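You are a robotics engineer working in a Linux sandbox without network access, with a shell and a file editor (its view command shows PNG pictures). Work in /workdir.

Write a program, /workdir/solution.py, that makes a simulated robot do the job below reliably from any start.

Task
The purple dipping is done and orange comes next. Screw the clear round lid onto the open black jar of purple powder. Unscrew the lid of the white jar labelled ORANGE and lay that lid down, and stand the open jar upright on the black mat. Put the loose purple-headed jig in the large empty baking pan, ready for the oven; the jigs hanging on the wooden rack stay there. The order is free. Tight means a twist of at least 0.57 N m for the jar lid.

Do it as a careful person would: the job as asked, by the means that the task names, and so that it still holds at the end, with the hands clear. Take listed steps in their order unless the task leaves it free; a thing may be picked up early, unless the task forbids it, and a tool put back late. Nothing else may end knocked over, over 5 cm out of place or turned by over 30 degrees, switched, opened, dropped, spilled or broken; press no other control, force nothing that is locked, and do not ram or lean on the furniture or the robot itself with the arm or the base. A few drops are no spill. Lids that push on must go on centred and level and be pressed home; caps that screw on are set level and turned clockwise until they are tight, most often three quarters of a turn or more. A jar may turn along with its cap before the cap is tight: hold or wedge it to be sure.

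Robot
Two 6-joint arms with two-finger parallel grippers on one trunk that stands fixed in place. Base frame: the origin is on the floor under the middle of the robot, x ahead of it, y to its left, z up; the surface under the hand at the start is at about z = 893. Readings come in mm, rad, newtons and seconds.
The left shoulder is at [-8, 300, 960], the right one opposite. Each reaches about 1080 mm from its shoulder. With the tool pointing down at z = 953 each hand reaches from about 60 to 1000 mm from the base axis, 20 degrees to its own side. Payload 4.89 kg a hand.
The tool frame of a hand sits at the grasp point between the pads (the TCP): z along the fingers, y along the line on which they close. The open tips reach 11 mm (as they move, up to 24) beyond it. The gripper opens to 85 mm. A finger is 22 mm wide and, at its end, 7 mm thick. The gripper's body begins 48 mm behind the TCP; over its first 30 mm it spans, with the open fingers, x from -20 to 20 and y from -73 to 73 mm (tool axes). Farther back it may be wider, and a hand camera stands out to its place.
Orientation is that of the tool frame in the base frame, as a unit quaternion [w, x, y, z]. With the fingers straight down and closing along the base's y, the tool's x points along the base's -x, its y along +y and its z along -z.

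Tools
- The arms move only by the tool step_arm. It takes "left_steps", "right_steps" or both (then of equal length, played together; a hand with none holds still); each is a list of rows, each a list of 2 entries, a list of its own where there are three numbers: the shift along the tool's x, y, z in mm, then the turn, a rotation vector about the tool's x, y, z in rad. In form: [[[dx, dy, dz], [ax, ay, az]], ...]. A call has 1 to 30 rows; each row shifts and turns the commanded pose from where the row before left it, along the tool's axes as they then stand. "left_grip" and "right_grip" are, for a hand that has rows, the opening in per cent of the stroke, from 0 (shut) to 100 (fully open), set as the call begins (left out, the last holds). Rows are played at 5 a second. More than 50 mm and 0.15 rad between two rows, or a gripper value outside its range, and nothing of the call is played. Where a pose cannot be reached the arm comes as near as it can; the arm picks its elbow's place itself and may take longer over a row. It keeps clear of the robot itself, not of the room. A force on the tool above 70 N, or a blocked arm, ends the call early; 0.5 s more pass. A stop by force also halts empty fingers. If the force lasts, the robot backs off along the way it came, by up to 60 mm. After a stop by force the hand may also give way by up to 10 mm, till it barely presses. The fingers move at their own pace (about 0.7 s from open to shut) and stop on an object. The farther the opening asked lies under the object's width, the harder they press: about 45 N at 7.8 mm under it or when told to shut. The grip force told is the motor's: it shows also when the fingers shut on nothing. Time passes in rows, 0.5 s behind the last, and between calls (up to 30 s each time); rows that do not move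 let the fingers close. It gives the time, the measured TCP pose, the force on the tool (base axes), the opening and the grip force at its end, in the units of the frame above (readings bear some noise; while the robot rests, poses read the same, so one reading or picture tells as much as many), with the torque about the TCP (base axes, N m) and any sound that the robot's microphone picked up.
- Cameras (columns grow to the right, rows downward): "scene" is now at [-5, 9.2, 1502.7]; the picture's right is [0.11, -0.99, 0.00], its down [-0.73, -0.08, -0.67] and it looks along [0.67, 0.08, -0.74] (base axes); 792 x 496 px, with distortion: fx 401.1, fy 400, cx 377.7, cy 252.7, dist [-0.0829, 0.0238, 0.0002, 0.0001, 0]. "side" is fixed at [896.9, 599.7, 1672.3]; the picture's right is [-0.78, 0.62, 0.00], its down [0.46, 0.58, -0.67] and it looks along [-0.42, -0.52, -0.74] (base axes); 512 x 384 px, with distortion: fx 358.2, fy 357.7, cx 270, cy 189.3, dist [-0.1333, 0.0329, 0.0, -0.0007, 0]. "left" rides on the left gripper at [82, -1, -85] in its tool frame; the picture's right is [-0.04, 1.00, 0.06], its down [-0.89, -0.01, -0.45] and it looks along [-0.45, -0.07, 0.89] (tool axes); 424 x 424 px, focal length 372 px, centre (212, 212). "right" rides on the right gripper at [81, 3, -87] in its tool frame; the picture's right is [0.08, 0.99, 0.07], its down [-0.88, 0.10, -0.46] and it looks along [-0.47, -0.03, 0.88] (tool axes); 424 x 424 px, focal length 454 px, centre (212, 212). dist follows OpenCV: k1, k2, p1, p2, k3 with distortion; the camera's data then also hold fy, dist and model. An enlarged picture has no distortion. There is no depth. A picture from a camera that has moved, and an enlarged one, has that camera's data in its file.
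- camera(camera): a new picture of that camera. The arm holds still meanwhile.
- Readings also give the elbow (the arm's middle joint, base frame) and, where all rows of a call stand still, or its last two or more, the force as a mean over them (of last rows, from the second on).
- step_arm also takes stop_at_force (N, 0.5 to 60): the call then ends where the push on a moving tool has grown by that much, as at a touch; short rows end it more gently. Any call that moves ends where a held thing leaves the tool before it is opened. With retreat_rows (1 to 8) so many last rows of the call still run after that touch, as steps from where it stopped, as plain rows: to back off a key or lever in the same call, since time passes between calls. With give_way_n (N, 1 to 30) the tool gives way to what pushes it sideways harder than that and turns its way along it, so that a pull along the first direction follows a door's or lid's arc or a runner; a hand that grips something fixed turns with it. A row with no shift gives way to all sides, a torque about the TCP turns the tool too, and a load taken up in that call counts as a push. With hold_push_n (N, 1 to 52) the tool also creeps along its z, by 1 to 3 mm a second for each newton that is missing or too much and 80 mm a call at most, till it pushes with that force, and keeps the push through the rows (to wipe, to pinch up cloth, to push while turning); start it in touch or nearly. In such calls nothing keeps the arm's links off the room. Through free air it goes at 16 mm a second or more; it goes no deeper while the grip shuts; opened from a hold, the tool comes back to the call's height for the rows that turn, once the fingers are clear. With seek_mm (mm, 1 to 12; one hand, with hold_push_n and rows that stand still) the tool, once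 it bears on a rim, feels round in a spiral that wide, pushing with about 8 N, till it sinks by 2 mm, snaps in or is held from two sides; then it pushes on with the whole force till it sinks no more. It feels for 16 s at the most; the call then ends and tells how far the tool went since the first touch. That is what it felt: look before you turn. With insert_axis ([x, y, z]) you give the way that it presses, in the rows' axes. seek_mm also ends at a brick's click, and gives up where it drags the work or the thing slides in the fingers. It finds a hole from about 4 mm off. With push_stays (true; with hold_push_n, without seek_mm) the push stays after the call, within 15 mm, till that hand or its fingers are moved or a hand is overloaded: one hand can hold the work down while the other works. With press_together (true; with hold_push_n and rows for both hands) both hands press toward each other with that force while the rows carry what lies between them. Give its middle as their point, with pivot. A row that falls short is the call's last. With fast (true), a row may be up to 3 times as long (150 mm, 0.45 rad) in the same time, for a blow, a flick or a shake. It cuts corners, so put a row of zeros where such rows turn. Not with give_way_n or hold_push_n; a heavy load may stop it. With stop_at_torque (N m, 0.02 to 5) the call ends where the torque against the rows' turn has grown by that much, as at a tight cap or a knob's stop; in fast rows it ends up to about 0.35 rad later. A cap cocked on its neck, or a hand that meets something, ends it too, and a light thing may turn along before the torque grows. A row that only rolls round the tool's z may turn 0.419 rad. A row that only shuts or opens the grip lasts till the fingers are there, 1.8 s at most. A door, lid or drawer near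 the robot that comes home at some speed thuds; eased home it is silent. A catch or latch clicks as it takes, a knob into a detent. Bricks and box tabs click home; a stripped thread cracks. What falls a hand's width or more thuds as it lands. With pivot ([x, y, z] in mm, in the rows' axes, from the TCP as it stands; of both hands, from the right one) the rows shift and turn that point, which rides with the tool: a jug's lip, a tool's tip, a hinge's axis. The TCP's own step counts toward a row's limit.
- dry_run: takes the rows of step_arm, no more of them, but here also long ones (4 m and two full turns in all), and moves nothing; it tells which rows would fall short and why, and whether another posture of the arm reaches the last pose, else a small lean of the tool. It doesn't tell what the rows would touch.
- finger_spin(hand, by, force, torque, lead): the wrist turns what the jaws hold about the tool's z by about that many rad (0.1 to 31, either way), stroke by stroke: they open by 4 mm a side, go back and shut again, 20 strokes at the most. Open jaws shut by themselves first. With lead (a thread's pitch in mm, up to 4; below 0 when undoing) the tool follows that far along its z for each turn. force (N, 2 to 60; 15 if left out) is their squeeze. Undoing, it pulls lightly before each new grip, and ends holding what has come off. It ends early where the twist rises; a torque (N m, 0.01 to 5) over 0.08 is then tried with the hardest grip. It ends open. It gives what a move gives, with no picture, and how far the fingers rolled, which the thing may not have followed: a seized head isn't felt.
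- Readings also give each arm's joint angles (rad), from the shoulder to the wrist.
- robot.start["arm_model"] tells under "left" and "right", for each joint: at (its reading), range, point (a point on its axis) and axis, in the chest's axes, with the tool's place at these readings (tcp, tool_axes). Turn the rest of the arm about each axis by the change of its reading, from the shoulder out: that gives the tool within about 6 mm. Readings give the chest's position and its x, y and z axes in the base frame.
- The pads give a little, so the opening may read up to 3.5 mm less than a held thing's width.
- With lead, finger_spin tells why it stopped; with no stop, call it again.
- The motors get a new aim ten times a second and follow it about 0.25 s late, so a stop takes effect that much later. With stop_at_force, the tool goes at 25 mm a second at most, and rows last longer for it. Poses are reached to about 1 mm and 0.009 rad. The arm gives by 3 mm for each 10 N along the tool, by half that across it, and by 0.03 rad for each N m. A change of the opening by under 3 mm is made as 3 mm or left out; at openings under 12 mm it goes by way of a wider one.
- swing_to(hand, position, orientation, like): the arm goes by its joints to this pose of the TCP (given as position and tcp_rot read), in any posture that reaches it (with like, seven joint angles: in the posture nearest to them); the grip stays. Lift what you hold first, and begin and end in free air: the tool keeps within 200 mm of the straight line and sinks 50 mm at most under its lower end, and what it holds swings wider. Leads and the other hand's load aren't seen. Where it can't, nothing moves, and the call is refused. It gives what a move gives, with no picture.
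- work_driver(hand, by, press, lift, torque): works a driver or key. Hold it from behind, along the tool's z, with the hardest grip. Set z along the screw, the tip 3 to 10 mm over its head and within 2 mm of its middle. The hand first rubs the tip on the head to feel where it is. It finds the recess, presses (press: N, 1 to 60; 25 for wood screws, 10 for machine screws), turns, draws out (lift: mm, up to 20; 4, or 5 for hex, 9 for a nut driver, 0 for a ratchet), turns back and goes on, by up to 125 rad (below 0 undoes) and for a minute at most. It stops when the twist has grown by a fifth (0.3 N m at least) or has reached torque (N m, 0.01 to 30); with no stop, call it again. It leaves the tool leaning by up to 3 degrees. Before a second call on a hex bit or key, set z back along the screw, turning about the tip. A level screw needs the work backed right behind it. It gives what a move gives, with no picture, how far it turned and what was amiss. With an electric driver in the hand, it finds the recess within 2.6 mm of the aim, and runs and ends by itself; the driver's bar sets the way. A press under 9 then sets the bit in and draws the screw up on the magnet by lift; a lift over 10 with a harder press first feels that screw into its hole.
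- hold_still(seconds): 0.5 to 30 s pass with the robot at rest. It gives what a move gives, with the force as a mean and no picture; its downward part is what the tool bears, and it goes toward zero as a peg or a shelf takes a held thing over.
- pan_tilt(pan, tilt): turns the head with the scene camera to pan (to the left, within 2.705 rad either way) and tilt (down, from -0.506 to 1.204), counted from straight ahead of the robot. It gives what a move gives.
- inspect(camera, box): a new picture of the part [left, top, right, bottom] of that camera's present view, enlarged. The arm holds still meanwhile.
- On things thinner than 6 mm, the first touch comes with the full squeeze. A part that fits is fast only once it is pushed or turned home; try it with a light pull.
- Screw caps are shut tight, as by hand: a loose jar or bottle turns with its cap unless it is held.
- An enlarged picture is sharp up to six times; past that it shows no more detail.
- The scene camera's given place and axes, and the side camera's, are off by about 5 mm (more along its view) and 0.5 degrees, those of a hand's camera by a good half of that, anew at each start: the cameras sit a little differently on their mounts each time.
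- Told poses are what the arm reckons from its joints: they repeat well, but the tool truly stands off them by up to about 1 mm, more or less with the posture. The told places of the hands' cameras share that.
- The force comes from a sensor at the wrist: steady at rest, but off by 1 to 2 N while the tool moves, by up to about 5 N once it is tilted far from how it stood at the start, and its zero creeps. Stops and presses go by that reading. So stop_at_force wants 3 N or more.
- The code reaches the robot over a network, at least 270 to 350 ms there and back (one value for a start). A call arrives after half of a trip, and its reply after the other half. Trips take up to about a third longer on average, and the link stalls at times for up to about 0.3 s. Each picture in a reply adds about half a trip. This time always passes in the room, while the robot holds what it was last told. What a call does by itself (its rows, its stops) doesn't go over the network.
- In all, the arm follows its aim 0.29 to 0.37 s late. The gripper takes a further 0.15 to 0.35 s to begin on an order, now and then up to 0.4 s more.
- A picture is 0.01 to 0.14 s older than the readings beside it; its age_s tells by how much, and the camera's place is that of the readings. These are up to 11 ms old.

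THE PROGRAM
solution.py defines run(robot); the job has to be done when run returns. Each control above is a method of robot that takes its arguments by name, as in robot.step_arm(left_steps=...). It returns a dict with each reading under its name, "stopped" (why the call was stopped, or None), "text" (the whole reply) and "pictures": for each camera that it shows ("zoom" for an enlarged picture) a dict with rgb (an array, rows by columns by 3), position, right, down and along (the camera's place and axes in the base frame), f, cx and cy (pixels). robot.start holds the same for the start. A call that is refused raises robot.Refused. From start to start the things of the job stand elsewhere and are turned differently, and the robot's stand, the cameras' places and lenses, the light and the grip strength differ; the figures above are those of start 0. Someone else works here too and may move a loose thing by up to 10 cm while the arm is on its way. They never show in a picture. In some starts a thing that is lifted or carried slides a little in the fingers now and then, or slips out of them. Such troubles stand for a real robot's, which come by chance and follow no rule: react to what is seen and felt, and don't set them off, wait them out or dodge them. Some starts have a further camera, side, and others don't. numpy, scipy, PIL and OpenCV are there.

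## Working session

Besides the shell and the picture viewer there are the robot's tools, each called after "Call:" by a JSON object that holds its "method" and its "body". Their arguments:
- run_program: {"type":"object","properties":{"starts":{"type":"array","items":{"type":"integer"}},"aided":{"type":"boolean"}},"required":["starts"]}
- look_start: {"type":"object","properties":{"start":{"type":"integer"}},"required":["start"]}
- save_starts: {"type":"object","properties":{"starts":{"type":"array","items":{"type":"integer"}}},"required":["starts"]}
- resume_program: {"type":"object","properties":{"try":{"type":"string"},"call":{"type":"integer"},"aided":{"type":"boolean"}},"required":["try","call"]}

Start 0 reads:
time: 0.0
left_position: [473.0, 32.2, 1157.9]
left_tcp_rot: [0.0, 0.0, 1.0, 0.0]
left_ft_force: [0.0, 0.0, 0.0]
left_torque: [0.0, 0.0, 0.0]
left_finger_gap: 85.2
left_finger_force: 0.1
left_joint angles: [0.515, 0.14, 0.0, 1.382, 1.522, 1.571, 0.515]
left_elbow: [108.1, 385.2, 1381.2]
right_position: [447.3, -337.8, 1161.8]
right_tcp_rot: [0.001, 0.0, 1.0, 0.001]
right_ft_force: [0.0, 0.0, 0.0]
right_torque: [0.0, 0.0, 0.0]
right_finger_gap: 85.2
right_finger_force: 0.0
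right_joint angles: [-0.138, -0.283, 0.0, 1.763, 1.482, 1.569, -0.136]
right_elbow: [-56.0, -397.1, 1368.0]
chest position: [-0.1, -0.0, 960.1]
chest axes: [[1.0, 0.0, 0.0], [0.0, 1.0, 0.0], [0.0, 0.0, 1.0]]
head pan, tilt: [0.113, 0.831]
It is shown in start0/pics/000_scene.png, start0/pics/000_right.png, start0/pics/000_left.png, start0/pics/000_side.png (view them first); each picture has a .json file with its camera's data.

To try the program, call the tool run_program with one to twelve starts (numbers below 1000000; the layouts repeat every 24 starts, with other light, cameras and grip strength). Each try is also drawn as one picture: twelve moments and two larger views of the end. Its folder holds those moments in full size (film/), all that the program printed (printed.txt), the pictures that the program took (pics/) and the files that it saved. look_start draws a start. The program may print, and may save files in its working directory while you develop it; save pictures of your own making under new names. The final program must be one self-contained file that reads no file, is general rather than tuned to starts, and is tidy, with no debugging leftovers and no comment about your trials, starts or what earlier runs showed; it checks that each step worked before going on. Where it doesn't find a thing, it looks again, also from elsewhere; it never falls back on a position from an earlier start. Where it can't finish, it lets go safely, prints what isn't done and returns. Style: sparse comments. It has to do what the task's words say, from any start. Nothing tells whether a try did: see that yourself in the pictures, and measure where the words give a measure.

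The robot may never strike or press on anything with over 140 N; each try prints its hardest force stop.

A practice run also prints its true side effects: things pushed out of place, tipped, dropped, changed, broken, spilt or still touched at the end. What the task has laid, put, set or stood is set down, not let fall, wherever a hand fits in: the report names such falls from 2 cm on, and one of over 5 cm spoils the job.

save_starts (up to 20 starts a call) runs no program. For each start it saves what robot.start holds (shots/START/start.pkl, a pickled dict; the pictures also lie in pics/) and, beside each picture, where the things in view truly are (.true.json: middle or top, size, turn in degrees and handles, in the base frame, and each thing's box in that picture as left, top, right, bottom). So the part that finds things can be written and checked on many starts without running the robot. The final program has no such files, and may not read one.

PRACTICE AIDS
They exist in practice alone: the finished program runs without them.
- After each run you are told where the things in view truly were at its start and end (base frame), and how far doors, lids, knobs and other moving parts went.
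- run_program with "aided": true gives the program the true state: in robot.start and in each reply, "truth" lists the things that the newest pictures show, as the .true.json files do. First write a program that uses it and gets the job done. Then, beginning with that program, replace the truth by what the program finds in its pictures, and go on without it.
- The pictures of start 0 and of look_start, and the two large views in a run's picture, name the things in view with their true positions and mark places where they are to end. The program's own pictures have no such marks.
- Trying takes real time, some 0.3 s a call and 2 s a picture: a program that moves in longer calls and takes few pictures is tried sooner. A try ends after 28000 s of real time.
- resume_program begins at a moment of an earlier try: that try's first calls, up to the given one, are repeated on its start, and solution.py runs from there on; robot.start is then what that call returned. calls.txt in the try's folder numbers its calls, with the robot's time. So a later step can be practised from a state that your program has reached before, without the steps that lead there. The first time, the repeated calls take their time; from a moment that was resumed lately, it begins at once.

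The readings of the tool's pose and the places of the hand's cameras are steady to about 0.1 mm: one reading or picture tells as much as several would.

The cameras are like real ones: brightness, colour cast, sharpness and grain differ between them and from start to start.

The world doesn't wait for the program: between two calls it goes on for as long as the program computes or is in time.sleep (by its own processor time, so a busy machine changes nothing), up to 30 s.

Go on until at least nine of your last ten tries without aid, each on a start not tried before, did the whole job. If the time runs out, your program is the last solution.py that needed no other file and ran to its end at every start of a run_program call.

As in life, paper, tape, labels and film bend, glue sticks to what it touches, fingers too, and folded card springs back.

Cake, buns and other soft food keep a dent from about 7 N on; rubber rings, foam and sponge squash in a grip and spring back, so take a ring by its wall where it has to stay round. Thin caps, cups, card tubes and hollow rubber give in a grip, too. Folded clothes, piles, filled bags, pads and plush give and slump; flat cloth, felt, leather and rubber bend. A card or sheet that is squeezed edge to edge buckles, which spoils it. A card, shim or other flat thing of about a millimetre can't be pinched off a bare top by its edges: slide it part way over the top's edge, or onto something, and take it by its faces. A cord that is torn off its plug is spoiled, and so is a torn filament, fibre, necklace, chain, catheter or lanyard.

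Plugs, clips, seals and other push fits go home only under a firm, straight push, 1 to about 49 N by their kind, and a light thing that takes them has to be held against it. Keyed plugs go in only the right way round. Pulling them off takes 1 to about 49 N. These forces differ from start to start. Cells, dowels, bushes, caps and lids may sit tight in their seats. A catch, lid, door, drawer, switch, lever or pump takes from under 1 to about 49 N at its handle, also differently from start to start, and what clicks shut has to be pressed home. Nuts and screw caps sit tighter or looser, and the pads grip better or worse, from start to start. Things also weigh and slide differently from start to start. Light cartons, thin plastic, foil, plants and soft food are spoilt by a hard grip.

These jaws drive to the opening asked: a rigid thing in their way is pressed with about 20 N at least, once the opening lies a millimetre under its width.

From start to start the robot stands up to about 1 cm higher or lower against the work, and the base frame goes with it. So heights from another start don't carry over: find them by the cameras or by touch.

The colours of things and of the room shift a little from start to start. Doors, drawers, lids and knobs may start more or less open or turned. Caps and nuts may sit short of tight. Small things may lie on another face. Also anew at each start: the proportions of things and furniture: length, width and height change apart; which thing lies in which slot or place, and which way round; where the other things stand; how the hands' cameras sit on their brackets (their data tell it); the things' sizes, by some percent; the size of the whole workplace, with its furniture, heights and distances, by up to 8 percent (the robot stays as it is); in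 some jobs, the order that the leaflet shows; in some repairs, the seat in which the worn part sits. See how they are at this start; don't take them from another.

```bash
cd /workdir; ls -laR . | head -50; cat start0/pics/*.json; nproc; free -g; python3 -c "import cv2, scipy, numpy; print(cv2.__version__, scipy.__version__, numpy.__version__)"
```

```text
.:
total 16
drwxr-xr-x  4 agent agent 4096 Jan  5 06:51 .
drwxr-xr-x 22 root  root  4096 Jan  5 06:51 ..
drwxr-xr-x  2 agent agent 4096 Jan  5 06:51 pics
drwxr-xr-x  3 agent agent 4096 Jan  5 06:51 start0

./pics:
total 8
drwxr-xr-x 2 agent agent 4096 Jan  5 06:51 .
drwxr-xr-x 4 agent agent 4096 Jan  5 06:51 ..

./start0:
total 12
drwxr-xr-x 3 agent agent 4096 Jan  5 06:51 .
drwxr-xr-x 4 agent agent 4096 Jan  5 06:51 ..
drwxr-xr-x 2 agent agent 4096 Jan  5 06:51 pics

./start0/pics:
total 1408
drwxr-xr-x 2 agent agent   4096 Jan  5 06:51 .
drwxr-xr-x 3 agent agent   4096 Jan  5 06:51 ..
-rw-r--r-- 1 agent agent    197 Jan  1  1970 000_left.json
-rw-r--r-- 1 agent agent 260217 Jan  1  1970 000_left.png
-rw-r--r-- 1 agent agent    197 Jan  1  1970 000_right.json
-rw-r--r-- 1 agent agent 288790 Jan  1  1970 000_right.png
-rw-r--r-- 1 agent agent    271 Jan  1  1970 000_scene.json
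-rw-r--r-- 1 agent agent 534364 Jan  1  1970 000_scene.png
-rw-r--r-- 1 agent agent    271 Jan  1  1970 000_side.json
-rw-r--r-- 1 agent agent 325862 Jan  1  1970 000_side.png
{"position": [392.0, 30.3, 1242.8], "right": [0.0413, 0.9976, -0.0558], "down": [0.8913, -0.0116, 0.4532], "along": [0.4515, -0.0685, -0.8897], "f": 371.9, "cx": 212.0, "cy": 212.0, "age_s": 0.026}{"position": [365.9, -335.7, 1249.9], "right": [-0.0762, 0.9944, -0.0728], "down": [0.8816, 0.1013, 0.461], "along": [0.4658, -0.0291, -0.8844], "f": 453.8, "cx": 212.0, "cy": 212.0, "age_s": 0.05}{"position": [-5.0, 9.2, 1502.7], "right": [0.1126, -0.9936, 0.0], "down": [-0.7342, -0.0832, -0.6738], "along": [0.6695, 0.0759, -0.7389], "f": 401.1, "cx": 377.7, "cy": 252.7, "fy": 400.0, "dist": [-0.0829, 0.0238, 0.0002, 0.0001, 0], "model": "radial", "age_s": 0.034}{"position": [896.9, 599.7, 1672.3], "right": [-0.7837, 0.6211, 0.0], "down": [0.4612, 0.5819, -0.6698], "along": [-0.416, -0.5249, -0.7426], "f": 358.2, "cx": 270.0, "cy": 189.3, "fy": 357.7, "dist": [-0.1333, 0.0329, 0.0, -0.0007, 0], "model": "radial", "age_s": 0.043}2
               total        used        free      shared  buff/cache   available
Mem:               3           0           3           0           0           3
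Swap:              0           0           0
4.12.0 1.16.1 2.3.5
```

View /workdir/start0/pics/000_scene.png

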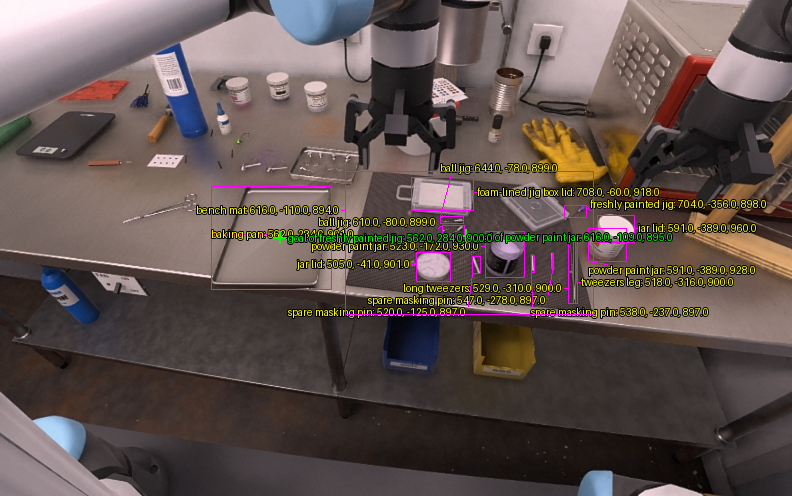

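View /workdir/start0/pics/000_right.png

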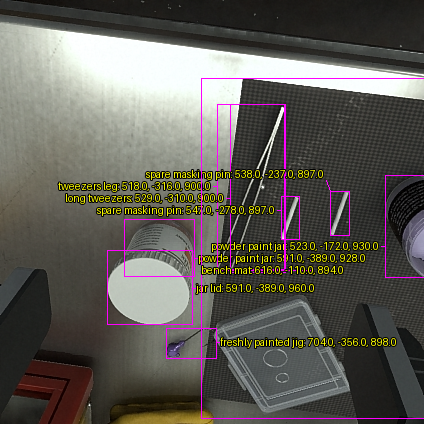

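View /workdir/start0/pics/000_left.png

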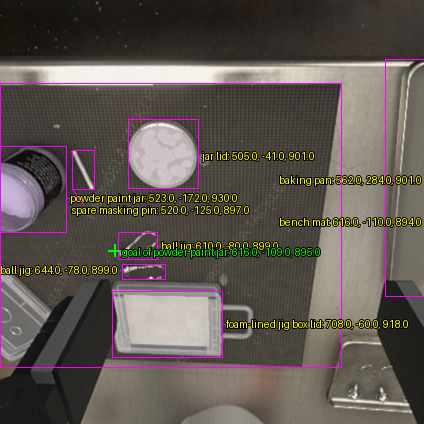

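View /workdir/start0/pics/000_side.png

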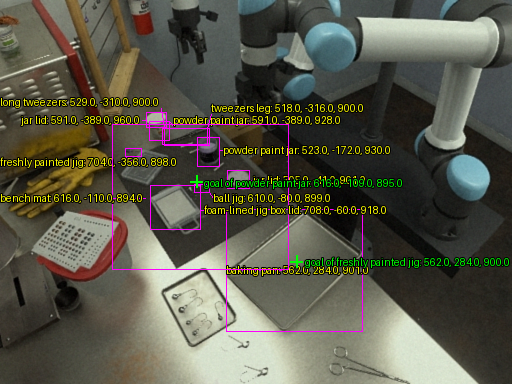

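Call:
{"method": "save_starts", "body": {"starts": [0,1,2,3,4,5,6,7,8,9,10,11,12,13,14,15,16,17,18,19]}}

```text
shots/0: start.pkl, pics/000_scene.true.json, pics/000_right.true.json, pics/000_left.true.json, pics/000_side.true.json
shots/1: start.pkl, pics/000_scene.true.json, pics/000_right.true.json, pics/000_left.true.json, pics/000_side.true.json
shots/2: start.pkl, pics/000_scene.true.json, pics/000_right.true.json, pics/000_left.true.json, pics/000_side.true.json
shots/3: start.pkl, pics/000_scene.true.json, pics/000_right.true.json, pics/000_left.true.json, pics/000_side.true.json
shots/4: start.pkl, pics/000_scene.true.json, pics/000_right.true.json, pics/000_left.true.json, pics/000_side.true.json
shots/5: start.pkl, pics/000_scene.true.json, pics/000_right.true.json, pics/000_left.true.json, pics/000_side.true.json
shots/6: start.pkl, pics/000_scene.true.json, pics/000_right.true.json, pics/000_left.true.json, pics/000_side.true.json
shots/7: start.pkl, pics/000_scene.true.json, pics/000_right.true.json, pics/000_left.true.json, pics/000_side.true.json
shots/8: start.pkl, pics/000_scene.true.json, pics/000_right.true.json, pics/000_left.true.json, pics/000_side.true.json
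shots/9: start.pkl, pics/000_scene.true.json, pics/000_right.true.json, pics/000_left.true.json, pics/000_side.true.json
shots/10: start.pkl, pics/000_scene.true.json, pics/000_right.true.json, pics/000_left.true.json, pics/000_side.true.json
shots/11: start.pkl, pics/000_scene.true.json, pics/000_right.true.json, pics/000_left.true.json, pics/000_side.true.json
shots/12: start.pkl, pics/000_scene.true.json, pics/000_right.true.json, pics/000_left.true.json, pics/000_side.true.json
shots/13: start.pkl, pics/000_scene.true.json, pics/000_right.true.json, pics/000_left.true.json, pics/000_side.true.json
shots/14: start.pkl, pics/000_scene.true.json, pics/000_right.true.json, pics/000_left.true.json, pics/000_side.true.json
shots/15: start.pkl, pics/000_scene.true.json, pics/000_right.true.json, pics/000_left.true.json, pics/000_side.true.json
shots/16: start.pkl, pics/000_scene.true.json, pics/000_right.true.json, pics/000_left.true.json, pics/000_side.true.json
shots/17: start.pkl, pics/000_scene.true.json, pics/000_right.true.json, pics/000_left.true.json, pics/000_side.true.json
shots/18: start.pkl, pics/000_scene.true.json, pics/000_right.true.json, pics/000_left.true.json, pics/000_side.true.json
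shots/19: start.pkl, pics/000_scene.true.json, pics/000_right.true.json, pics/000_left.true.json, pics/000_side.true.json
```

Call:
{"method": "save_starts", "body": {"starts": [20,21,22,23,24,25,26,27,28,29,30,31,32,33,34,35,36,37,38,39]}}

```text
shots/20: start.pkl, pics/000_scene.true.json, pics/000_right.true.json, pics/000_left.true.json, pics/000_side.true.json
shots/21: start.pkl, pics/000_scene.true.json, pics/000_right.true.json, pics/000_left.true.json, pics/000_side.true.json
shots/22: start.pkl, pics/000_scene.true.json, pics/000_right.true.json, pics/000_left.true.json, pics/000_side.true.json
shots/23: start.pkl, pics/000_scene.true.json, pics/000_right.true.json, pics/000_left.true.json, pics/000_side.true.json
shots/24: start.pkl, pics/000_scene.true.json, pics/000_right.true.json, pics/000_left.true.json, pics/000_side.true.json
shots/25: start.pkl, pics/000_scene.true.json, pics/000_right.true.json, pics/000_left.true.json, pics/000_side.true.json
shots/26: start.pkl, pics/000_scene.true.json, pics/000_right.true.json, pics/000_left.true.json, pics/000_side.true.json
shots/27: start.pkl, pics/000_scene.true.json, pics/000_right.true.json, pics/000_left.true.json, pics/000_side.true.json
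shots/28: start.pkl, pics/000_scene.true.json, pics/000_right.true.json, pics/000_left.true.json, pics/000_side.true.json
shots/29: start.pkl, pics/000_scene.true.json, pics/000_right.true.json, pics/000_left.true.json, pics/000_side.true.json
shots/30: start.pkl, pics/000_scene.true.json, pics/000_right.true.json, pics/000_left.true.json, pics/000_side.true.json
shots/31: start.pkl, pics/000_scene.true.json, pics/000_right.true.json, pics/000_left.true.json, pics/000_side.true.json
shots/32: start.pkl, pics/000_scene.true.json, pics/000_right.true.json, pics/000_left.true.json, pics/000_side.true.json
shots/33: start.pkl, pics/000_scene.true.json, pics/000_right.true.json, pics/000_left.true.json, pics/000_side.true.json
shots/34: start.pkl, pics/000_scene.true.json, pics/000_right.true.json, pics/000_left.true.json, pics/000_side.true.json
shots/35: start.pkl, pics/000_scene.true.json, pics/000_right.true.json, pics/000_left.true.json, pics/000_side.true.json
shots/36: start.pkl, pics/000_scene.true.json, pics/000_right.true.json, pics/000_left.true.json, pics/000_side.true.json
shots/37: start.pkl, pics/000_scene.true.json, pics/000_right.true.json, pics/000_left.true.json, pics/000_side.true.json
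shots/38: start.pkl, pics/000_scene.true.json, pics/000_right.true.json, pics/000_left.true.json, pics/000_side.true.json
shots/39: start.pkl, pics/000_scene.true.json, pics/000_right.true.json, pics/000_left.true.json, pics/000_side.true.json
```

```bash
cd /workdir; ls shots/0 shots/0/pics shots/1/pics; cat shots/0/pics/000_scene.true.json; echo; python3 -c "
import pickle
d=pickle.load(open('shots/0/start.pkl','rb'))
for k,v in d.items():
    if k=='pictures':
        for c,p in v.items(): print(c,{a:(b if a!='rgb' else b.shape) for a,b in p.items()})
    else: print(k,repr(v))
for i in range(40):
    d=pickle.load(open(f'shots/{i}/start.pkl','rb'))
    print(i,list(d['pictures']), d['left_position'], d['right_position'], d.get('head pan, tilt'), [ (p['f'],p['rgb'].shape) for p in d['pictures'].values()])
"
```

```text
shots/0:
pics
start.pkl

shots/0/pics:
000_left.json
000_left.png
000_left.true.json
000_right.json
000_right.png
000_right.true.json
000_scene.json
000_scene.png
000_scene.true.json
000_side.json
000_side.png
000_side.true.json

shots/1/pics:
000_left.json
000_left.png
000_left.true.json
000_right.json
000_right.png
000_right.true.json
000_scene.json
000_scene.png
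000_scene.true.json
000_side.json
000_side.png
000_side.true.json
{"time_s": 0.0, "things": [{"name": "powder paint jar", "centre": [523.0, -172.0, 930.0], "size": [58.0, 57.0, 70.0], "yaw": 94.0, "tilt": 0, "foot_top_z": [895.0, 965.0], "box": [485, 231, 524, 277]}, {"name": "powder paint jar", "centre": [591.0, -389.0, 928.0], "size": [58.0, 57.0, 70.0], "yaw": -175.0, "tilt": 0, "foot_top_z": [893.0, 963.0], "box": [588, 228, 626, 261]}, {"name": "black bench mat", "top": [616.0, -109.0, 895.0], "size": [328.0, 424.0], "yaw": 178.0}, {"name": "freshly painted jig", "centre": [704.0, -356.0, 898.0], "size": [44.0, 12.0, 50.0], "yaw": 179.0, "tilt": 93, "foot_top_z": [890.0, 906.0], "box": [564, 205, 586, 217]}, {"name": "baking pan", "centre": [562.0, 284.0, 901.0], "size": [286.0, 201.0, 16.0], "yaw": 6.0, "tilt": 0, "foot_top_z": [893.0, 909.0], "box": [211, 186, 331, 289]}, {"name": "jar lid", "centre": [591.0, -389.0, 960.0], "size": [66.0, 66.0, 12.0], "yaw": -175.0, "tilt": 0, "foot_top_z": [954.0, 966.0], "box": [597, 215, 634, 242]}, {"name": "jar lid", "centre": [505.0, -41.0, 901.0], "size": [66.0, 66.0, 12.0], "yaw": 178.0, "tilt": 0, "foot_top_z": [895.0, 907.0], "box": [416, 252, 450, 281]}, {"name": "tweezers leg", "centre": [518.0, -316.0, 900.0], "moves": "turns", "axis": [0.03, -0.01, 1.0], "pivot": [460.0, -301.0, 902.0], "now": -0.0, "shut_open": [0.0, 4.0], "box": [573, 241, 577, 303]}, {"name": "long tweezers", "centre": [529.0, -310.0, 900.0], "size": [162.0, 9.0, 10.0], "yaw": -11.0, "tilt": 2, "foot_top_z": [893.0, 908.0], "box": [568, 240, 575, 303]}, {"name": "spare masking pin", "centre": [547.0, -278.0, 897.0], "size": [4.0, 3.0, 42.0], "yaw": -99.0, "tilt": 90, "foot_top_z": [895.0, 899.0], "box": [552, 253, 553, 270]}, {"name": "spare masking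 pin", "centre": [538.0, -237.0, 897.0], "size": [4.0, 3.0, 42.0], "yaw": -96.0, "tilt": 90, "foot_top_z": [895.0, 899.0], "box": [531, 255, 534, 272]}, {"name": "spare masking pin", "centre": [520.0, -125.0, 897.0], "size": [4.0, 3.0, 42.0], "yaw": -75.0, "tilt": 90, "foot_top_z": [895.0, 899.0], "box": [472, 256, 480, 273]}, {"name": "ball jig", "centre": [610.0, -80.0, 899.0], "size": [24.0, 11.0, 48.0], "yaw": -138.0, "tilt": 96, "foot_top_z": [891.0, 906.0], "box": [442, 225, 464, 236]}, {"name": "ball jig", "centre": [644.0, -78.0, 899.0], "size": [24.0, 11.0, 48.0], "yaw": -176.0, "tilt": 96, "foot_top_z": [891.0, 906.0], "box": [440, 216, 463, 223]}, {"name": "bench mat", "centre": [616.0, -110.0, 894.0], "size": [354.0, 453.0, 3.0], "yaw": 178.0, "tilt": 0, "foot_top_z": [893.0, 895.0], "box": [345, 171, 593, 314]}, {"name": "foam-lined jig box lid", "centre": [708.0, -60.0, 918.0], "handles": [[706.0, -123.0, 914.0]], "moves": "turns", "axis": [-1.0, 0.03, 0.0], "pivot": [710.0, 10.0, 914.0], "now": -0.0, "shut_open": [0.0, 150.0], "box": [411, 177, 473, 210]}]}
stopped None
text 'time: 0.0\nleft_position: [473.0, 32.2, 1157.9]\nleft_tcp_rot: [0.0, 0.0, 1.0, 0.0]\nleft_ft_force: [0.0, 0.0, 0.0]\nleft_torque: [0.0, 0.0, 0.0]\nleft_finger_gap: 85.2\nleft_finger_force: 0.1\nleft_joint angles: [0.515, 0.14, 0.0, 1.382, 1.522, 1.571, 0.515]\nleft_elbow: [108.1, 385.2, 1381.2]\nright_position: [447.3, -337.8, 1161.8]\nright_tcp_rot: [0.001, 0.0, 1.0, 0.001]\nright_ft_force: [0.0, 0.0, 0.0]\nright_torque: [0.0, 0.0, 0.0]\nright_finger_gap: 85.2\nright_finger_force: 0.0\nright_joint angles: [-0.138, -0.283, 0.0, 1.763, 1.482, 1.569, -0.136]\nright_elbow: [-56.0, -397.1, 1368.0]\nchest position: [-0.1, -0.0, 960.1]\nchest axes: [[1.0, 0.0, 0.0], [0.0, 1.0, 0.0], [0.0, 0.0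, 1.0]]\nhead pan, tilt: [0.113, 0.831]'
time 0.0
left_position [473.0, 32.2, 1157.9]
left_tcp_rot [0.0, 0.0, 1.0, 0.0]
left_ft_force [0.0, 0.0, 0.0]
left_torque [0.0, 0.0, 0.0]
left_finger_gap 85.2
left_finger_force 0.1
left_joint angles [0.515, 0.14, 0.0, 1.382, 1.522, 1.571, 0.515]
left_elbow [108.1, 385.2, 1381.2]
right_position [447.3, -337.8, 1161.8]
right_tcp_rot [0.001, 0.0, 1.0, 0.001]
right_ft_force [0.0, 0.0, 0.0]
right_torque [0.0, 0.0, 0.0]
right_finger_gap 85.2
right_finger_force 0.0
right_joint angles [-0.138, -0.283, 0.0, 1.763, 1.482, 1.569, -0.136]
right_elbow [-56.0, -397.1, 1368.0]
chest position [-0.1, -0.0, 960.1]
chest axes [[1.0, 0.0, 0.0], [0.0, 1.0, 0.0], [0.0, 0.0, 1.0]]
head pan, tilt [0.113, 0.831]
scene {'position': array([  -5. ,    9.2, 1502.7]), 'right': array([ 0.1126, -0.9936,  0.    ]), 'down': array([-0.7342, -0.0832, -0.6738]), 'along': array([ 0.6695,  0.0759, -0.7389]), 'f': 401.1, 'cx': 377.7, 'cy': 252.7, 'fy': 400.0, 'dist': array([-0.0829,  0.0238,  0.0002,  0.0001,  0.    ]), 'model': 'radial', 'age_s': 0.034, 'rgb': (496, 792, 3)}
right {'position': array([ 365.9, -335.7, 1249.9]), 'right': array([-0.0762,  0.9944, -0.0728]), 'down': array([0.8816, 0.1013, 0.461 ]), 'along': array([ 0.4658, -0.0291, -0.8844]), 'f': 453.8, 'cx': 212.0, 'cy': 212.0, 'age_s': 0.05, 'rgb': (424, 424, 3)}
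left {'position': array([ 392. ,   30.3, 1242.8]), 'right': array([ 0.0413,  0.9976, -0.0558]), 'down': array([ 0.8913, -0.0116,  0.4532]), 'along': array([ 0.4515, -0.0685, -0.8897]), 'f': 371.9, 'cx': 212.0, 'cy': 212.0, 'age_s': 0.026, 'rgb': (424, 424, 3)}
side {'position': array([ 896.9,  599.7, 1672.3]), 'right': array([-0.7837,  0.6211,  0.    ]), 'down': array([ 0.4612,  0.5819, -0.6698]), 'along': array([-0.416 , -0.5249, -0.7426]), 'f': 358.2, 'cx': 270.0, 'cy': 189.3, 'fy': 357.7, 'dist': array([-0.1333,  0.0329,  0.    , -0.0007,  0.    ]), 'model': 'radial', 'age_s': 0.043, 'rgb': (384, 512, 3)}
arm_model {'left': {'at': [0.51522, 0.13963, 0.0, 1.38265, 1.5221, 1.57097, 0.51522], 'range': [[-2.96706, 2.96706], [-1.65806, 1.95477], [0.0, 0.0], [0.03491, 2.86234], [-1.15192, 4.76475], [-2.96706, 2.96706], [-3.05433, 3.05433]], 'point': [[60.0, 420.0, 0.0], [-8.0, 299.9, 0.0], [-8.0, 299.9, 0.0], [108.0, 384.7, 420.9], [448.7, 191.8, 439.9], [386.2, 81.3, 439.9], [473.2, 32.0, 339.8]], 'axis': [[0.0, 0.0, -1.0], [0.4928, 0.8701, 0.0], [0.0, 0.0, 0.0], [0.4928, 0.8701, 0.0], [-0.4928, -0.8701, 0.0], [0.8701, -0.4928, -0.0003], [0.0001, -0.0003, 1.0]], 'slides': [False, False, False, False, False, False, False], 'tcp': [473.1, 32.1, 197.8], 'tool_axes': [[-1.0, 0.0001, 0.0001], [0.0001, 1.0, 0.0003], [-0.0001, 0.0003, -1.0]]}, 'right': {'at': [-0.13718, -0.28205, 0.0, 1.76226, 1.48161, 1.56905, -0.13683], 'range': [[-2.96706, 2.96706], [-1.65806, 1.95477], [0.0, 0.0], [0.03491, 2.86234], [-1.15192, 4.76475], [-2.96706, 2.96706], [-3.05433, 3.05433]], 'point': [[60.0, -420.0, 0.0], [78.9, -283.3, 0.0], [78.9, -283.3, 0.0], [-56.2, -396.9, 408.2], [330.5, -450.3, 443.7], [347.9, -324.5, 443.7], [447.1, -338.0, 343.8]], 'axis': [[0.0, 0.0, 1.0], [0.1367, 0.9906, 0.0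], [0.0, 0.0, 0.0], [0.1367, 0.9906, 0.0], [-0.1367, -0.9906, 0.0], [-0.9906, 0.1367, -0.0013], [0.0016, 0.0015, -1.0]], 'slides': [False, False, False, False, False, False, False], 'tcp': [447.3, -337.8, 201.8], 'tool_axes': [[-1.0, 0.0003, -0.0016], [0.0003, 1.0, 0.0015], [0.0016, 0.0015, -1.0]]}}
0 ['scene', 'right', 'left', 'side'] [473.0, 32.2, 1157.9] [447.3, -337.8, 1161.8] [0.113, 0.831] [(401.1, (496, 792, 3)), (453.8, (424, 424, 3)), (371.9, (424, 424, 3)), (358.2, (384, 512, 3))]
1 ['scene', 'right', 'left', 'side'] [472.8, 42.5, 1128.8] [517.6, -413.7, 1157.0] [0.028, 0.728] [(430.4, (496, 792, 3)), (362.7, (424, 424, 3)), (373.4, (424, 424, 3)), (373.1, (384, 512, 3))]
2 ['scene', 'right', 'left', 'side'] [369.0, 120.5, 1298.1] [332.3, -200.7, 1303.7] [0.157, 0.637] [(405.8, (496, 792, 3)), (451.4, (424, 424, 3)), (367.7, (424, 424, 3)), (351.0, (384, 512, 3))]
3 ['scene', 'right', 'left', 'side'] [466.2, 84.7, 1172.6] [557.7, -489.5, 1154.4] [-0.101, 0.639] [(401.9, (496, 792, 3)), (409.7, (424, 424, 3)), (427.8, (424, 424, 3)), (376.2, (384, 512, 3))]
4 ['scene', 'right', 'left', 'side'] [444.2, 166.0, 1233.6] [350.4, -166.5, 1296.5] [0.239, 0.806] [(315.6, (496, 792, 3)), (407.6, (424, 424, 3)), (358.4, (424, 424, 3)), (463.7, (384, 512, 3))]
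5 ['scene', 'right', 'left', 'side'] [381.0, 74.1, 1214.7] [410.7, -238.4, 1294.0] [0.19, 0.609] [(469.9, (496, 792, 3)), (399.2, (424, 424, 3)), (453.0, (424, 424, 3)), (410.0, (384, 512, 3))]
6 ['scene', 'right', 'left', 'side'] [518.2, 213.3, 1088.2] [711.3, -325.4, 1000.8] [0.075, 0.986] [(394.0, (496, 792, 3)), (389.2, (424, 424, 3)), (415.9, (424, 424, 3)), (434.3, (384, 512, 3))]
7 ['scene', 'right', 'left', 'side'] [541.1, 146.3, 1116.5] [591.2, -327.6, 1113.7] [0.127, 0.969] [(383.4, (496, 792, 3)), (419.9, (424, 424, 3)), (453.2, (424, 424, 3)), (351.3, (384, 512, 3))]
8 ['scene', 'right', 'left', 'side'] [617.2, 231.1, 1074.1] [602.1, -167.1, 1116.5] [0.267, 0.902] [(405.1, (496, 792, 3)), (364.5, (424, 424, 3)), (410.4, (424, 424, 3)), (492.9, (384, 512, 3))]
9 ['scene', 'right', 'left', 'side'] [464.9, 95.0, 1163.5] [510.1, -311.3, 1197.6] [0.286, 0.887] [(341.8, (496, 792, 3)), (364.7, (424, 424, 3)), (381.4, (424, 424, 3)), (354.5, (384, 512, 3))]
10 ['scene', 'right', 'left', 'side'] [541.4, 145.4, 1170.3] [557.8, -307.6, 1150.2] [0.209, 0.768] [(371.1, (496, 792, 3)), (390.4, (424, 424, 3)), (449.0, (424, 424, 3)), (347.7, (384, 512, 3))]
11 ['scene', 'right', 'left', 'side'] [551.8, 98.7, 1073.5] [571.4, -399.1, 1054.6] [0.038, 0.803] [(414.2, (496, 792, 3)), (397.6, (424, 424, 3)), (372.5, (424, 424, 3)), (352.0, (384, 512, 3))]
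12 ['scene', 'right', 'left', 'side'] [515.2, 220.5, 1156.4] [500.3, -253.8, 1139.2] [0.12, 0.881] [(406.9, (496, 792, 3)), (436.0, (424, 424, 3)), (442.9, (424, 424, 3)), (473.6, (384, 512, 3))]
13 ['scene', 'right', 'left', 'side'] [541.1, 146.4, 1145.6] [488.7, -273.4, 1196.5] [0.068, 0.918] [(408.9, (496, 792, 3)), (419.4, (424, 424, 3)), (425.5, (424, 424, 3)), (356.5, (384, 512, 3))]
14 ['scene', 'right', 'left', 'side'] [473.3, 30.9, 1120.6] [664.1, -412.3, 1044.4] [-0.169, 0.901] [(448.6, (496, 792, 3)), (441.5, (424, 424, 3)), (363.4, (424, 424, 3)), (378.8, (384, 512, 3))]
15 ['scene', 'right', 'left', 'side'] [380.5, 74.5, 1272.5] [473.2, -299.5, 1208.9] [0.157, 0.644] [(385.2, (496, 792, 3)), (413.4, (424, 424, 3)), (415.4, (424, 424, 3)), (348.6, (384, 512, 3))]
16 ['scene', 'right', 'left', 'side'] [473.4, 17.6, 1170.1] [490.4, -355.9, 1213.3] [0.042, 0.745] [(396.3, (496, 792, 3)), (392.1, (424, 424, 3)), (403.3, (424, 424, 3)), (351.2, (384, 512, 3))]
17 ['scene', 'right', 'left', 'side'] [519.3, 212.0, 1161.1] [596.4, -363.1, 1075.8] [0.138, 0.93] [(387.5, (496, 792, 3)), (368.0, (424, 424, 3)), (373.5, (424, 424, 3)), (339.2, (384, 512, 3))]
18 ['scene', 'right', 'left', 'side'] [628.6, 261.9, 1118.7] [528.5, -269.8, 1091.7] [0.115, 0.634] [(312.6, (496, 792, 3)), (435.5, (424, 424, 3)), (373.3, (424, 424, 3)), (467.8, (384, 512, 3))]
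19 ['scene', 'right', 'left', 'side'] [510.5, 231.7, 1198.3] [517.9, -214.4, 1172.5] [-0.03, 0.85] [(312.0, (496, 792, 3)), (372.5, (424, 424, 3)), (362.8, (424, 424, 3)), (345.2, (384, 512, 3))]
20 ['scene', 'right', 'left', 'side'] [380.9, 74.7, 1252.3] [378.9, -285.4, 1340.7] [0.126, 0.569] [(364.0, (496, 792, 3)), (367.0, (424, 424, 3)), (427.3, (424, 424, 3)), (291.9, (384, 512, 3))]
21 ['scene', 'right', 'left', 'side'] [378.3, 86.2, 1239.9] [462.6, -316.6, 1262.8] [0.131, 0.787] [(373.4, (496, 792, 3)), (448.4, (424, 424, 3)), (440.6, (424, 424, 3)), (328.5, (384, 512, 3))]
22 ['scene', 'right', 'left', 'side'] [512.0, 228.7, 1131.9] [492.7, -267.3, 1102.1] [0.024, 0.656] [(419.0, (496, 792, 3)), (430.3, (424, 424, 3)), (437.1, (424, 424, 3)), (375.9, (384, 512, 3))]
23 ['scene', 'right', 'left', 'side'] [387.1, 7.2, 1194.5] [434.9, -353.7, 1155.2] [0.024, 0.82] [(399.0, (496, 792, 3)), (365.8, (424, 424, 3)), (390.2, (424, 424, 3)), (376.1, (384, 512, 3))]
24 ['scene', 'right', 'left', 'side'] [470.4, 61.2, 1188.0] [518.1, -438.9, 1240.6] [0.075, 0.709] [(361.8, (496, 792, 3)), (424.9, (424, 424, 3)), (407.8, (424, 424, 3)), (395.3, (384, 512, 3))]
25 ['scene', 'right', 'left', 'side'] [388.3, -3.1, 1185.6] [481.7, -394.8, 1170.8] [0.059, 0.899] [(412.5, (496, 792, 3)), (395.4, (424, 424, 3)), (360.5, (424, 424, 3)), (398.4, (384, 512, 3))]
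26 ['scene', 'right', 'left', 'side'] [380.1, 75.2, 1295.7] [407.3, -243.1, 1272.4] [0.278, 0.817] [(370.6, (496, 792, 3)), (405.0, (424, 424, 3)), (384.4, (424, 424, 3)), (380.3, (384, 512, 3))]
27 ['scene', 'right', 'left', 'side'] [386.8, 30.3, 1220.6] [495.0, -422.9, 1199.6] [-0.068, 0.764] [(455.7, (496, 792, 3)), (430.0, (424, 424, 3)), (383.6, (424, 424, 3)), (351.5, (384, 512, 3))]
28 ['scene', 'right', 'left', 'side'] [359.7, 145.7, 1268.0] [431.7, -196.4, 1233.6] [0.271, 0.639] [(348.2, (496, 792, 3)), (452.8, (424, 424, 3)), (449.2, (424, 424, 3)), (331.9, (384, 512, 3))]
29 ['scene', 'right', 'left', 'side'] [383.0, 63.3, 1214.9] [497.3, -258.1, 1236.1] [0.143, 0.574] [(322.3, (496, 792, 3)), (416.6, (424, 424, 3)), (425.9, (424, 424, 3)), (396.8, (384, 512, 3))]
30 ['scene', 'right', 'left', 'side'] [636.5, 234.9, 1050.7] [514.1, -224.0, 1012.5] [0.12, 1.004] [(395.4, (496, 792, 3)), (439.6, (424, 424, 3)), (432.4, (424, 424, 3)), (329.9, (384, 512, 3))]
31 ['scene', 'right', 'left', 'side'] [541.4, 145.9, 1163.0] [567.4, -235.0, 1158.9] [0.288, 0.935] [(351.5, (496, 792, 3)), (388.8, (424, 424, 3)), (370.2, (424, 424, 3)), (385.8, (384, 512, 3))]
32 ['scene', 'right', 'left', 'side'] [684.7, 395.7, 1077.6] [523.9, -198.4, 1106.2] [0.305, 0.817] [(344.1, (496, 792, 3)), (397.3, (424, 424, 3)), (439.0, (424, 424, 3)), (400.8, (384, 512, 3))]
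33 ['scene', 'right', 'left', 'side'] [548.3, 116.0, 1104.3] [622.6, -342.9, 1152.2] [0.002, 0.639] [(362.4, (496, 792, 3)), (425.8, (424, 424, 3)), (361.0, (424, 424, 3)), (396.7, (384, 512, 3))]
34 ['scene', 'right', 'left', 'side'] [452.7, 142.4, 1207.6] [583.6, -344.0, 1189.7] [0.113, 0.684] [(370.1, (496, 792, 3)), (437.9, (424, 424, 3)), (373.4, (424, 424, 3)), (323.6, (384, 512, 3))]
35 ['scene', 'right', 'left', 'side'] [590.9, 150.1, 1089.9] [506.8, -419.3, 1118.4] [0.031, 0.677] [(394.3, (496, 792, 3)), (365.9, (424, 424, 3)), (381.0, (424, 424, 3)), (371.2, (384, 512, 3))]
36 ['scene', 'right', 'left', 'side'] [525.0, 196.4, 1073.3] [517.8, -213.8, 1084.1] [0.403, 1.0] [(404.3, (496, 792, 3)), (412.6, (424, 424, 3)), (436.5, (424, 424, 3)), (418.2, (384, 512, 3))]
37 ['scene', 'right', 'left', 'side'] [532.0, 176.8, 1182.7] [498.6, -255.7, 1237.9] [0.276, 0.593] [(367.0, (496, 792, 3)), (410.3, (424, 424, 3)), (425.8, (424, 424, 3)), (362.6, (384, 512, 3))]
38 ['scene', 'right', 'left', 'side'] [557.0, 56.5, 1043.1] [508.3, -382.9, 1108.7] [-0.068, 1.007] [(362.5, (496, 792, 3)), (398.2, (424, 424, 3)), (426.5, (424, 424, 3)), (335.9, (384, 512, 3))]
39 ['scene', 'right', 'left', 'side'] [369.0, 116.7, 1283.0] [502.0, -249.0, 1239.9] [-0.037, 0.782] [(420.9, (496, 792, 3)), (362.8, (424, 424, 3)), (364.5, (424, 424, 3)), (338.9, (384, 512, 3))]
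```

```bash
cd /workdir; mkdir -p dev view; cat > dev/mont.py <<'E'
import sys, cv2, numpy as np
def mont(files, out, cols, scale=1.0, labels=None):
    ims=[cv2.imread(f) if isinstance(f,str) else f for f in files]
    h=max(i.shape[0] for i in ims); w=max(i.shape[1] for i in ims)
    rows=(len(ims)+cols-1)//cols
    M=np.zeros((rows*h,cols*w,3),np.uint8)
    for k,i in enumerate(ims):
        i=i.copy()
        lab=labels[k] if labels else (files[k].replace('/pics','')[-28:] if isinstance(files[k],str) else str(k))
        cv2.putText(i,lab,(4,14),0,0.45,(0,255,255),1)
        M[k//cols*h:k//cols*h+i.shape[0],k%cols*w:k%cols*w+i.shape[1]]=i
    if scale!=1: M=cv2.resize(M,None,fx=scale,fy=scale,interpolation=cv2.INTER_AREA if scale<1 else cv2.INTER_CUBIC)
    cv2.imwrite(out,M)
if __name__=='__main__':
    mont(sys.argv[4:],sys.argv[1],int(sys.argv[2]),float(sys.argv[3]))
E
python3 dev/mont.py view/a.png 2 1 shots/{0,1,2,3,4,5}/pics/000_scene.png
python3 - <<'E'
import json
for i in range(40):
    T={}
    for c in ['scene','left','right','side']:
        for t in json.load(open(f'shots/{i}/pics/000_{c}.true.json'))['things']:
            T[(t['name'],tuple(t.get('centre',t.get('top'))))]=t
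    print('---',i)
    if i<24:
      for k,t in sorted(T.items()):
        if t['name'] in('powder paint jar','jar lid','freshly painted jig','baking pan','bench mat'):
            print('  ',t['name'][:12],[int(x) for x in k[1]],[int(x) for x in t['size']],t['yaw'],t['tilt'],[int(x) for x in t['foot_top_z']])
E
```

```text
--- 0
   baking pan [562, 284, 901] [286, 201, 16] 6.0 0 [893, 909]
   bench mat [616, -110, 894] [354, 453, 3] 178.0 0 [893, 895]
   freshly pain [704, -356, 898] [44, 12, 50] 179.0 93 [890, 906]
   jar lid [505, -41, 901] [66, 66, 12] 178.0 0 [895, 907]
   jar lid [591, -389, 960] [66, 66, 12] -175.0 0 [954, 966]
   powder paint [523, -172, 930] [58, 57, 70] 94.0 0 [895, 965]
   powder paint [591, -389, 928] [58, 57, 70] -175.0 0 [893, 963]
--- 1
   baking pan [591, 262, 883] [284, 200, 16] -96.0 0 [875, 891]
   bench mat [639, -128, 876] [352, 450, 3] 176.0 0 [875, 878]
   freshly pain [718, -376, 880] [43, 12, 49] 177.0 93 [872, 888]
   jar lid [532, -55, 883] [65, 65, 12] 176.0 0 [878, 889]
   jar lid [602, -439, 942] [65, 65, 12] -178.0 0 [936, 948]
   powder paint [500, -221, 912] [58, 57, 69] -9.0 0 [878, 947]
   powder paint [602, -439, 910] [58, 57, 69] -178.0 0 [875, 944]
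--- 2
   baking pan [608, 405, 958] [278, 195, 17] 74.0 0 [949, 967]
   freshly pain [798, -263, 954] [42, 12, 54] 179.0 93 [946, 962]
   jar lid [607, 43, 958] [64, 64, 11] 179.0 0 [952, 963]
   powder paint [579, -95, 986] [57, 56, 68] 154.0 0 [952, 1020]
   powder paint [685, -306, 983] [57, 56, 68] 175.0 0 [949, 1017]
--- 3
   baking pan [637, 216, 887] [288, 203, 16] -3.0 0 [879, 895]
   freshly pain [725, -400, 884] [44, 13, 50] 175.0 93 [876, 892]
   jar lid [545, -70, 887] [66, 66, 12] 174.0 0 [882, 893]
   jar lid [642, -427, 947] [66, 66, 12] 157.0 0 [941, 953]
   powder paint [500, -148, 917] [59, 58, 70] 106.0 0 [882, 952]
   powder paint [642, -427, 914] [59, 58, 70] 157.0 0 [879, 949]
--- 4
   baking pan [570, 392, 1014] [286, 201, 18] 14.0 0 [1005, 1023]
   bench mat [667, 27, 1006] [354, 454, 3] -174.0 0 [1005, 1008]
   freshly pain [778, -210, 1010] [44, 13, 57] -174.0 93 [1002, 1018]
   jar lid [548, 81, 1013] [66, 66, 12] -175.0 0 [1008, 1019]
   powder paint [620, 225, 1043] [58, 57, 70] 62.0 0 [1008, 1078]
   powder paint [697, -279, 1040] [58, 57, 70] -169.0 0 [1005, 1075]
--- 5
   baking pan [532, 380, 994] [292, 205, 18] 86.0 0 [985, 1003]
   bench mat [622, -29, 986] [361, 462, 3] -177.0 0 [985, 988]
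   freshly pain [733, -269, 990] [44, 13, 56] -177.0 93 [982, 998]
   jar lid [503, 32, 993] [67, 67, 12] -177.0 0 [988, 999]
   jar lid [630, -320, 1053] [67, 67, 12] 166.0 0 [1048, 1059]
   powder paint [542, -119, 1023] [59, 58, 71] 1.0 0 [987, 1059]
   powder paint [630, -320, 1020] [59, 58, 71] 166.0 0 [985, 1056]
--- 6
   baking pan [538, 401, 760] [249, 175, 14] -83.0 0 [753, 767]
   freshly pain [760, -167, 758] [38, 11, 43] -173.0 93 [750, 765]
   jar lid [698, -222, 812] [57, 57, 10] -167.0 0 [807, 817]
   jar lid [960, -378, 1095] [57, 57, 10] -162.0 0 [1090, 1100]
   powder paint [598, 161, 786] [51, 50, 61] 92.0 0 [755, 816]
   powder paint [698, -222, 784] [51, 50, 61] -167.0 0 [753, 814]
   powder paint [960, -378, 1067] [51, 50, 61] -162.0 0 [1037, 1097]
--- 7
   baking pan [551, 407, 848] [252, 177, 15] 150.0 0 [841, 856]
   bench mat [658, 5, 842] [311, 399, 2] -177.0 0 [841, 843]
   freshly pain [753, -203, 845] [38, 11, 47] -177.0 93 [838, 852]
   jar lid [556, 59, 848] [58, 58, 10] -178.0 0 [843, 853]
   jar lid [671, -267, 900] [58, 58, 10] -176.0 0 [895, 905]
   powder paint [551, -56, 874] [51, 50, 62] -170.0 0 [843, 905]
   powder paint [671, -267, 871] [51, 50, 62] -176.0 0 [841, 902]
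--- 8
   baking pan [594, 411, 828] [260, 183, 15] 76.0 0 [820, 835]
   freshly pain [783, -179, 825] [40, 11, 46] -176.0 93 [818, 833]
   jar lid [572, 87, 828] [60, 60, 11] -176.0 0 [823, 833]
   jar lid [692, -252, 882] [60, 60, 11] -158.0 0 [876, 887]
   powder paint [599, 175, 855] [53, 52, 64] 115.0 0 [823, 887]
   powder paint [692, -252, 852] [53, 52, 64] -158.0 0 [820, 884]
--- 9
   baking pan [613, 407, 856] [279, 196, 15] 73.0 0 [848, 863]
   bench mat [685, -13, 849] [345, 442, 3] -179.0 0 [848, 851]
   freshly pain [782, -251, 853] [43, 12, 48] -179.0 93 [845, 861]
   jar lid [575, 50, 856] [64, 64, 11] -180.0 0 [851, 862]
   jar lid [671, -320, 914] [64, 64, 11] -162.0 0 [908, 919]
   powder paint [631, -65, 885] [57, 56, 68] -27.0 0 [851, 919]
   powder paint [671, -320, 882] [57, 56, 68] -162.0 0 [848, 916]
--- 10
   baking pan [600, 370, 863] [283, 199, 16] -110.0 0 [855, 871]
   freshly pain [712, -327, 861] [43, 12, 48] 174.0 93 [852, 869]
   jar lid [540, 1, 864] [65, 65, 12] 173.0 0 [858, 870]
   jar lid [624, -348, 922] [65, 65, 12] -177.0 0 [916, 928]
   powder paint [624, -348, 890] [58, 57, 69] -177.0 0 [855, 925]
   powder paint [654, 97, 893] [58, 57, 69] 63.0 0 [858, 927]
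--- 11
   baking pan [617, 273, 789] [253, 178, 14] 84.0 0 [782, 796]
   freshly pain [754, -322, 786] [39, 11, 44] 178.0 93 [779, 794]
   jar lid [582, -41, 789] [58, 58, 10] 177.0 0 [784, 795]
   jar lid [654, -370, 841] [58, 58, 10] -164.0 0 [836, 847]
   powder paint [605, -150, 815] [51, 51, 62] 162.0 0 [784, 846]
   powder paint [654, -370, 813] [51, 51, 62] -164.0 0 [782, 844]
--- 12
   baking pan [504, 394, 818] [259, 183, 15] -164.0 0 [810, 825]
   freshly pain [728, -183, 815] [40, 11, 46] -173.0 93 [808, 822]
   jar lid [511, 76, 818] [60, 60, 11] -174.0 0 [813, 823]
   jar lid [641, -226, 872] [60, 60, 11] 176.0 0 [866, 877]
   powder paint [508, -27, 846] [53, 52, 63] -40.0 3 [812, 879]
   powder paint [641, -226, 842] [53, 52, 63] 176.0 0 [810, 874]
--- 13
   baking pan [572, 394, 896] [260, 183, 16] 99.0 0 [888, 904]
   bench mat [677, 12, 889] [322, 412, 2] -173.0 0 [888, 891]
   freshly pain [789, -196, 893] [40, 11, 50] -173.0 93 [885, 900]
   jar lid [569, 60, 896] [60, 60, 11] -174.0 0 [891, 901]
   jar lid [719, -268, 949] [60, 60, 11] 176.0 0 [944, 955]
   powder paint [609, -56, 922] [53, 52, 64] 45.0 0 [891, 954]
   powder paint [719, -268, 920] [53, 52, 64] 176.0 0 [888, 952]
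--- 14
   baking pan [640, 246, 806] [261, 183, 15] 174.0 0 [798, 813]
   freshly pain [739, -320, 803] [40, 11, 45] 178.0 93 [795, 810]
   jar lid [659, -359, 860] [60, 60, 11] -175.0 0 [854, 865]
   jar lid [911, -573, 1158] [60, 60, 11] -171.0 0 [1153, 1163]
   powder paint [546, -139, 832] [53, 52, 64] -156.0 0 [801, 864]
   powder paint [659, -359, 830] [53, 52, 64] -175.0 0 [798, 862]
   powder paint [911, -573, 1128] [53, 52, 64] -171.0 0 [1097, 1160]
--- 15
   baking pan [670, 350, 958] [282, 198, 17] 93.0 0 [949, 966]
   bench mat [695, -73, 950] [349, 447, 3] 176.0 0 [949, 952]
   freshly pain [772, -318, 954] [43, 12, 54] 176.0 93 [946, 962]
   jar lid [588, -1, 957] [65, 65, 11] 175.0 0 [952, 963]
   jar lid [689, -366, 1015] [65, 65, 11] -172.0 0 [1010, 1021]
   powder paint [670, 54, 986] [57, 56, 69] 47.0 0 [952, 1021]
   powder paint [689, -366, 983] [57, 56, 69] -172.0 0 [949, 1018]
--- 16
   baking pan [541, 300, 887] [285, 201, 16] -8.0 0 [879, 895]
   bench mat [619, -99, 881] [353, 452, 3] 179.0 0 [879, 882]
   freshly pain [708, -344, 884] [43, 12, 50] 179.0 93 [876, 893]
   jar lid [508, -30, 888] [66, 66, 12] 178.0 0 [882, 894]
   jar lid [634, -375, 947] [66, 66, 12] -173.0 0 [941, 952]
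   powder paint [476, -168, 917] [58, 57, 70] 113.0 0 [882, 952]
   powder paint [634, -375, 914] [58, 57, 70] -173.0 0 [879, 949]
--- 17
   baking pan [538, 372, 832] [263, 185, 15] 99.0 0 [825, 840]
   freshly pain [747, -206, 830] [40, 12, 46] -176.0 93 [822, 837]
   jar lid [532, 64, 833] [60, 60, 11] -176.0 0 [827, 838]
   jar lid [645, -276, 887] [60, 60, 11] 178.0 0 [882, 892]
   powder paint [518, -59, 860] [54, 53, 64] 171.0 0 [827, 892]
   powder paint [645, -276, 857] [54, 53, 64] 178.0 0 [825, 889]
--- 18
   baking pan [622, 364, 819] [259, 182, 15] -89.0 0 [811, 826]
   freshly pain [782, -228, 816] [39, 11, 45] -179.0 93 [808, 823]
   jar lid [591, 51, 819] [59, 59, 11] -180.0 0 [814, 824]
   jar lid [708, -287, 872] [59, 59, 11] -167.0 0 [867, 877]
   powder paint [557, -25, 845] [53, 52, 63] 9.0 0 [814, 877]
   powder paint [708, -287, 843] [53, 52, 63] -167.0 0 [811, 874]
--- 19
   baking pan [532, 370, 880] [280, 197, 16] 172.0 0 [872, 888]
   bench mat [645, 2, 873] [346, 443, 3] -174.0 0 [872, 875]
   freshly pain [763, -225, 877] [43, 12, 49] -174.0 93 [869, 885]
   jar lid [528, 54, 880] [64, 64, 11] -174.0 0 [875, 886]
   jar lid [688, -276, 938] [64, 64, 11] -173.0 0 [932, 944]
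   powder paint [588, 166, 909] [57, 56, 68] 113.0 0 [875, 943]
   powder paint [688, -276, 906] [57, 56, 68] -173.0 0 [872, 940]
--- 20
   baking pan [612, 488, 1031] [291, 205, 18] 174.0 0 [1022, 1040]
   bench mat [661, -28, 1023] [360, 462, 3] 179.0 0 [1022, 1025]
   freshly pain [744, -281, 1027] [44, 13, 57] 179.0 93 [1019, 1035]
   jar lid [548, 42, 1030] [67, 67, 12] 178.0 0 [1025, 1036]
   jar lid [642, -353, 1090] [67, 67, 12] -170.0 0 [1085, 1096]
   powder paint [519, -113, 1060] [59, 58, 71] 138.0 0 [1025, 1096]
   powder paint [642, -353, 1057] [59, 58, 71] -170.0 0 [1022, 1093]
--- 21
   baking pan [552, 347, 997] [283, 199, 18] 79.0 0 [988, 1006]
   freshly pain [740, -328, 993] [43, 12, 55] 178.0 93 [985, 1001]
   jar lid [550, -13, 996] [65, 65, 12] 178.0 0 [991, 1002]
   jar lid [631, -381, 1055] [65, 65, 12] -168.0 0 [1049, 1061]
   powder paint [510, -154, 1025] [58, 57, 69] -28.0 0 [991, 1060]
   powder paint [631, -381, 1023] [58, 57, 69] -168.0 0 [988, 1057]
--- 22
   baking pan [635, 383, 862] [251, 176, 16] 88.0 0 [854, 870]
   bench mat [685, 18, 855] [310, 397, 2] -177.0 0 [854, 857]
   freshly pain [779, -190, 859] [38, 11, 48] -177.0 93 [852, 866]
   jar lid [584, 71, 862] [58, 58, 10] -178.0 0 [857, 867]
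   jar lid [683, -250, 913] [58, 58, 10] -179.0 0 [908, 918]
   powder paint [630, -51, 887] [51, 50, 61] -135.0 0 [857, 918]
   powder paint [683, -250, 885] [51, 50, 61] -179.0 0 [854, 916]
--- 23
   baking pan [590, 319, 887] [288, 203, 16] -56.0 0 [879, 895]
   bench mat [636, -124, 880] [356, 456, 3] 174.0 0 [879, 882]
   freshly pain [705, -380, 884] [44, 13, 50] 174.0 93 [876, 893]
   jar lid [531, -46, 888] [66, 66, 12] 173.0 0 [882, 894]
   jar lid [579, -415, 947] [66, 66, 12] 160.0 0 [941, 953]
   powder paint [483, -176, 917] [59, 58, 70] -49.0 0 [882, 952]
   powder paint [579, -415, 914] [59, 58, 70] 160.0 0 [879, 950]
--- 24
--- 25
--- 26
--- 27
--- 28
--- 29
--- 30
--- 31
--- 32
--- 33
--- 34
--- 35
--- 36
--- 37
--- 38
--- 39
```

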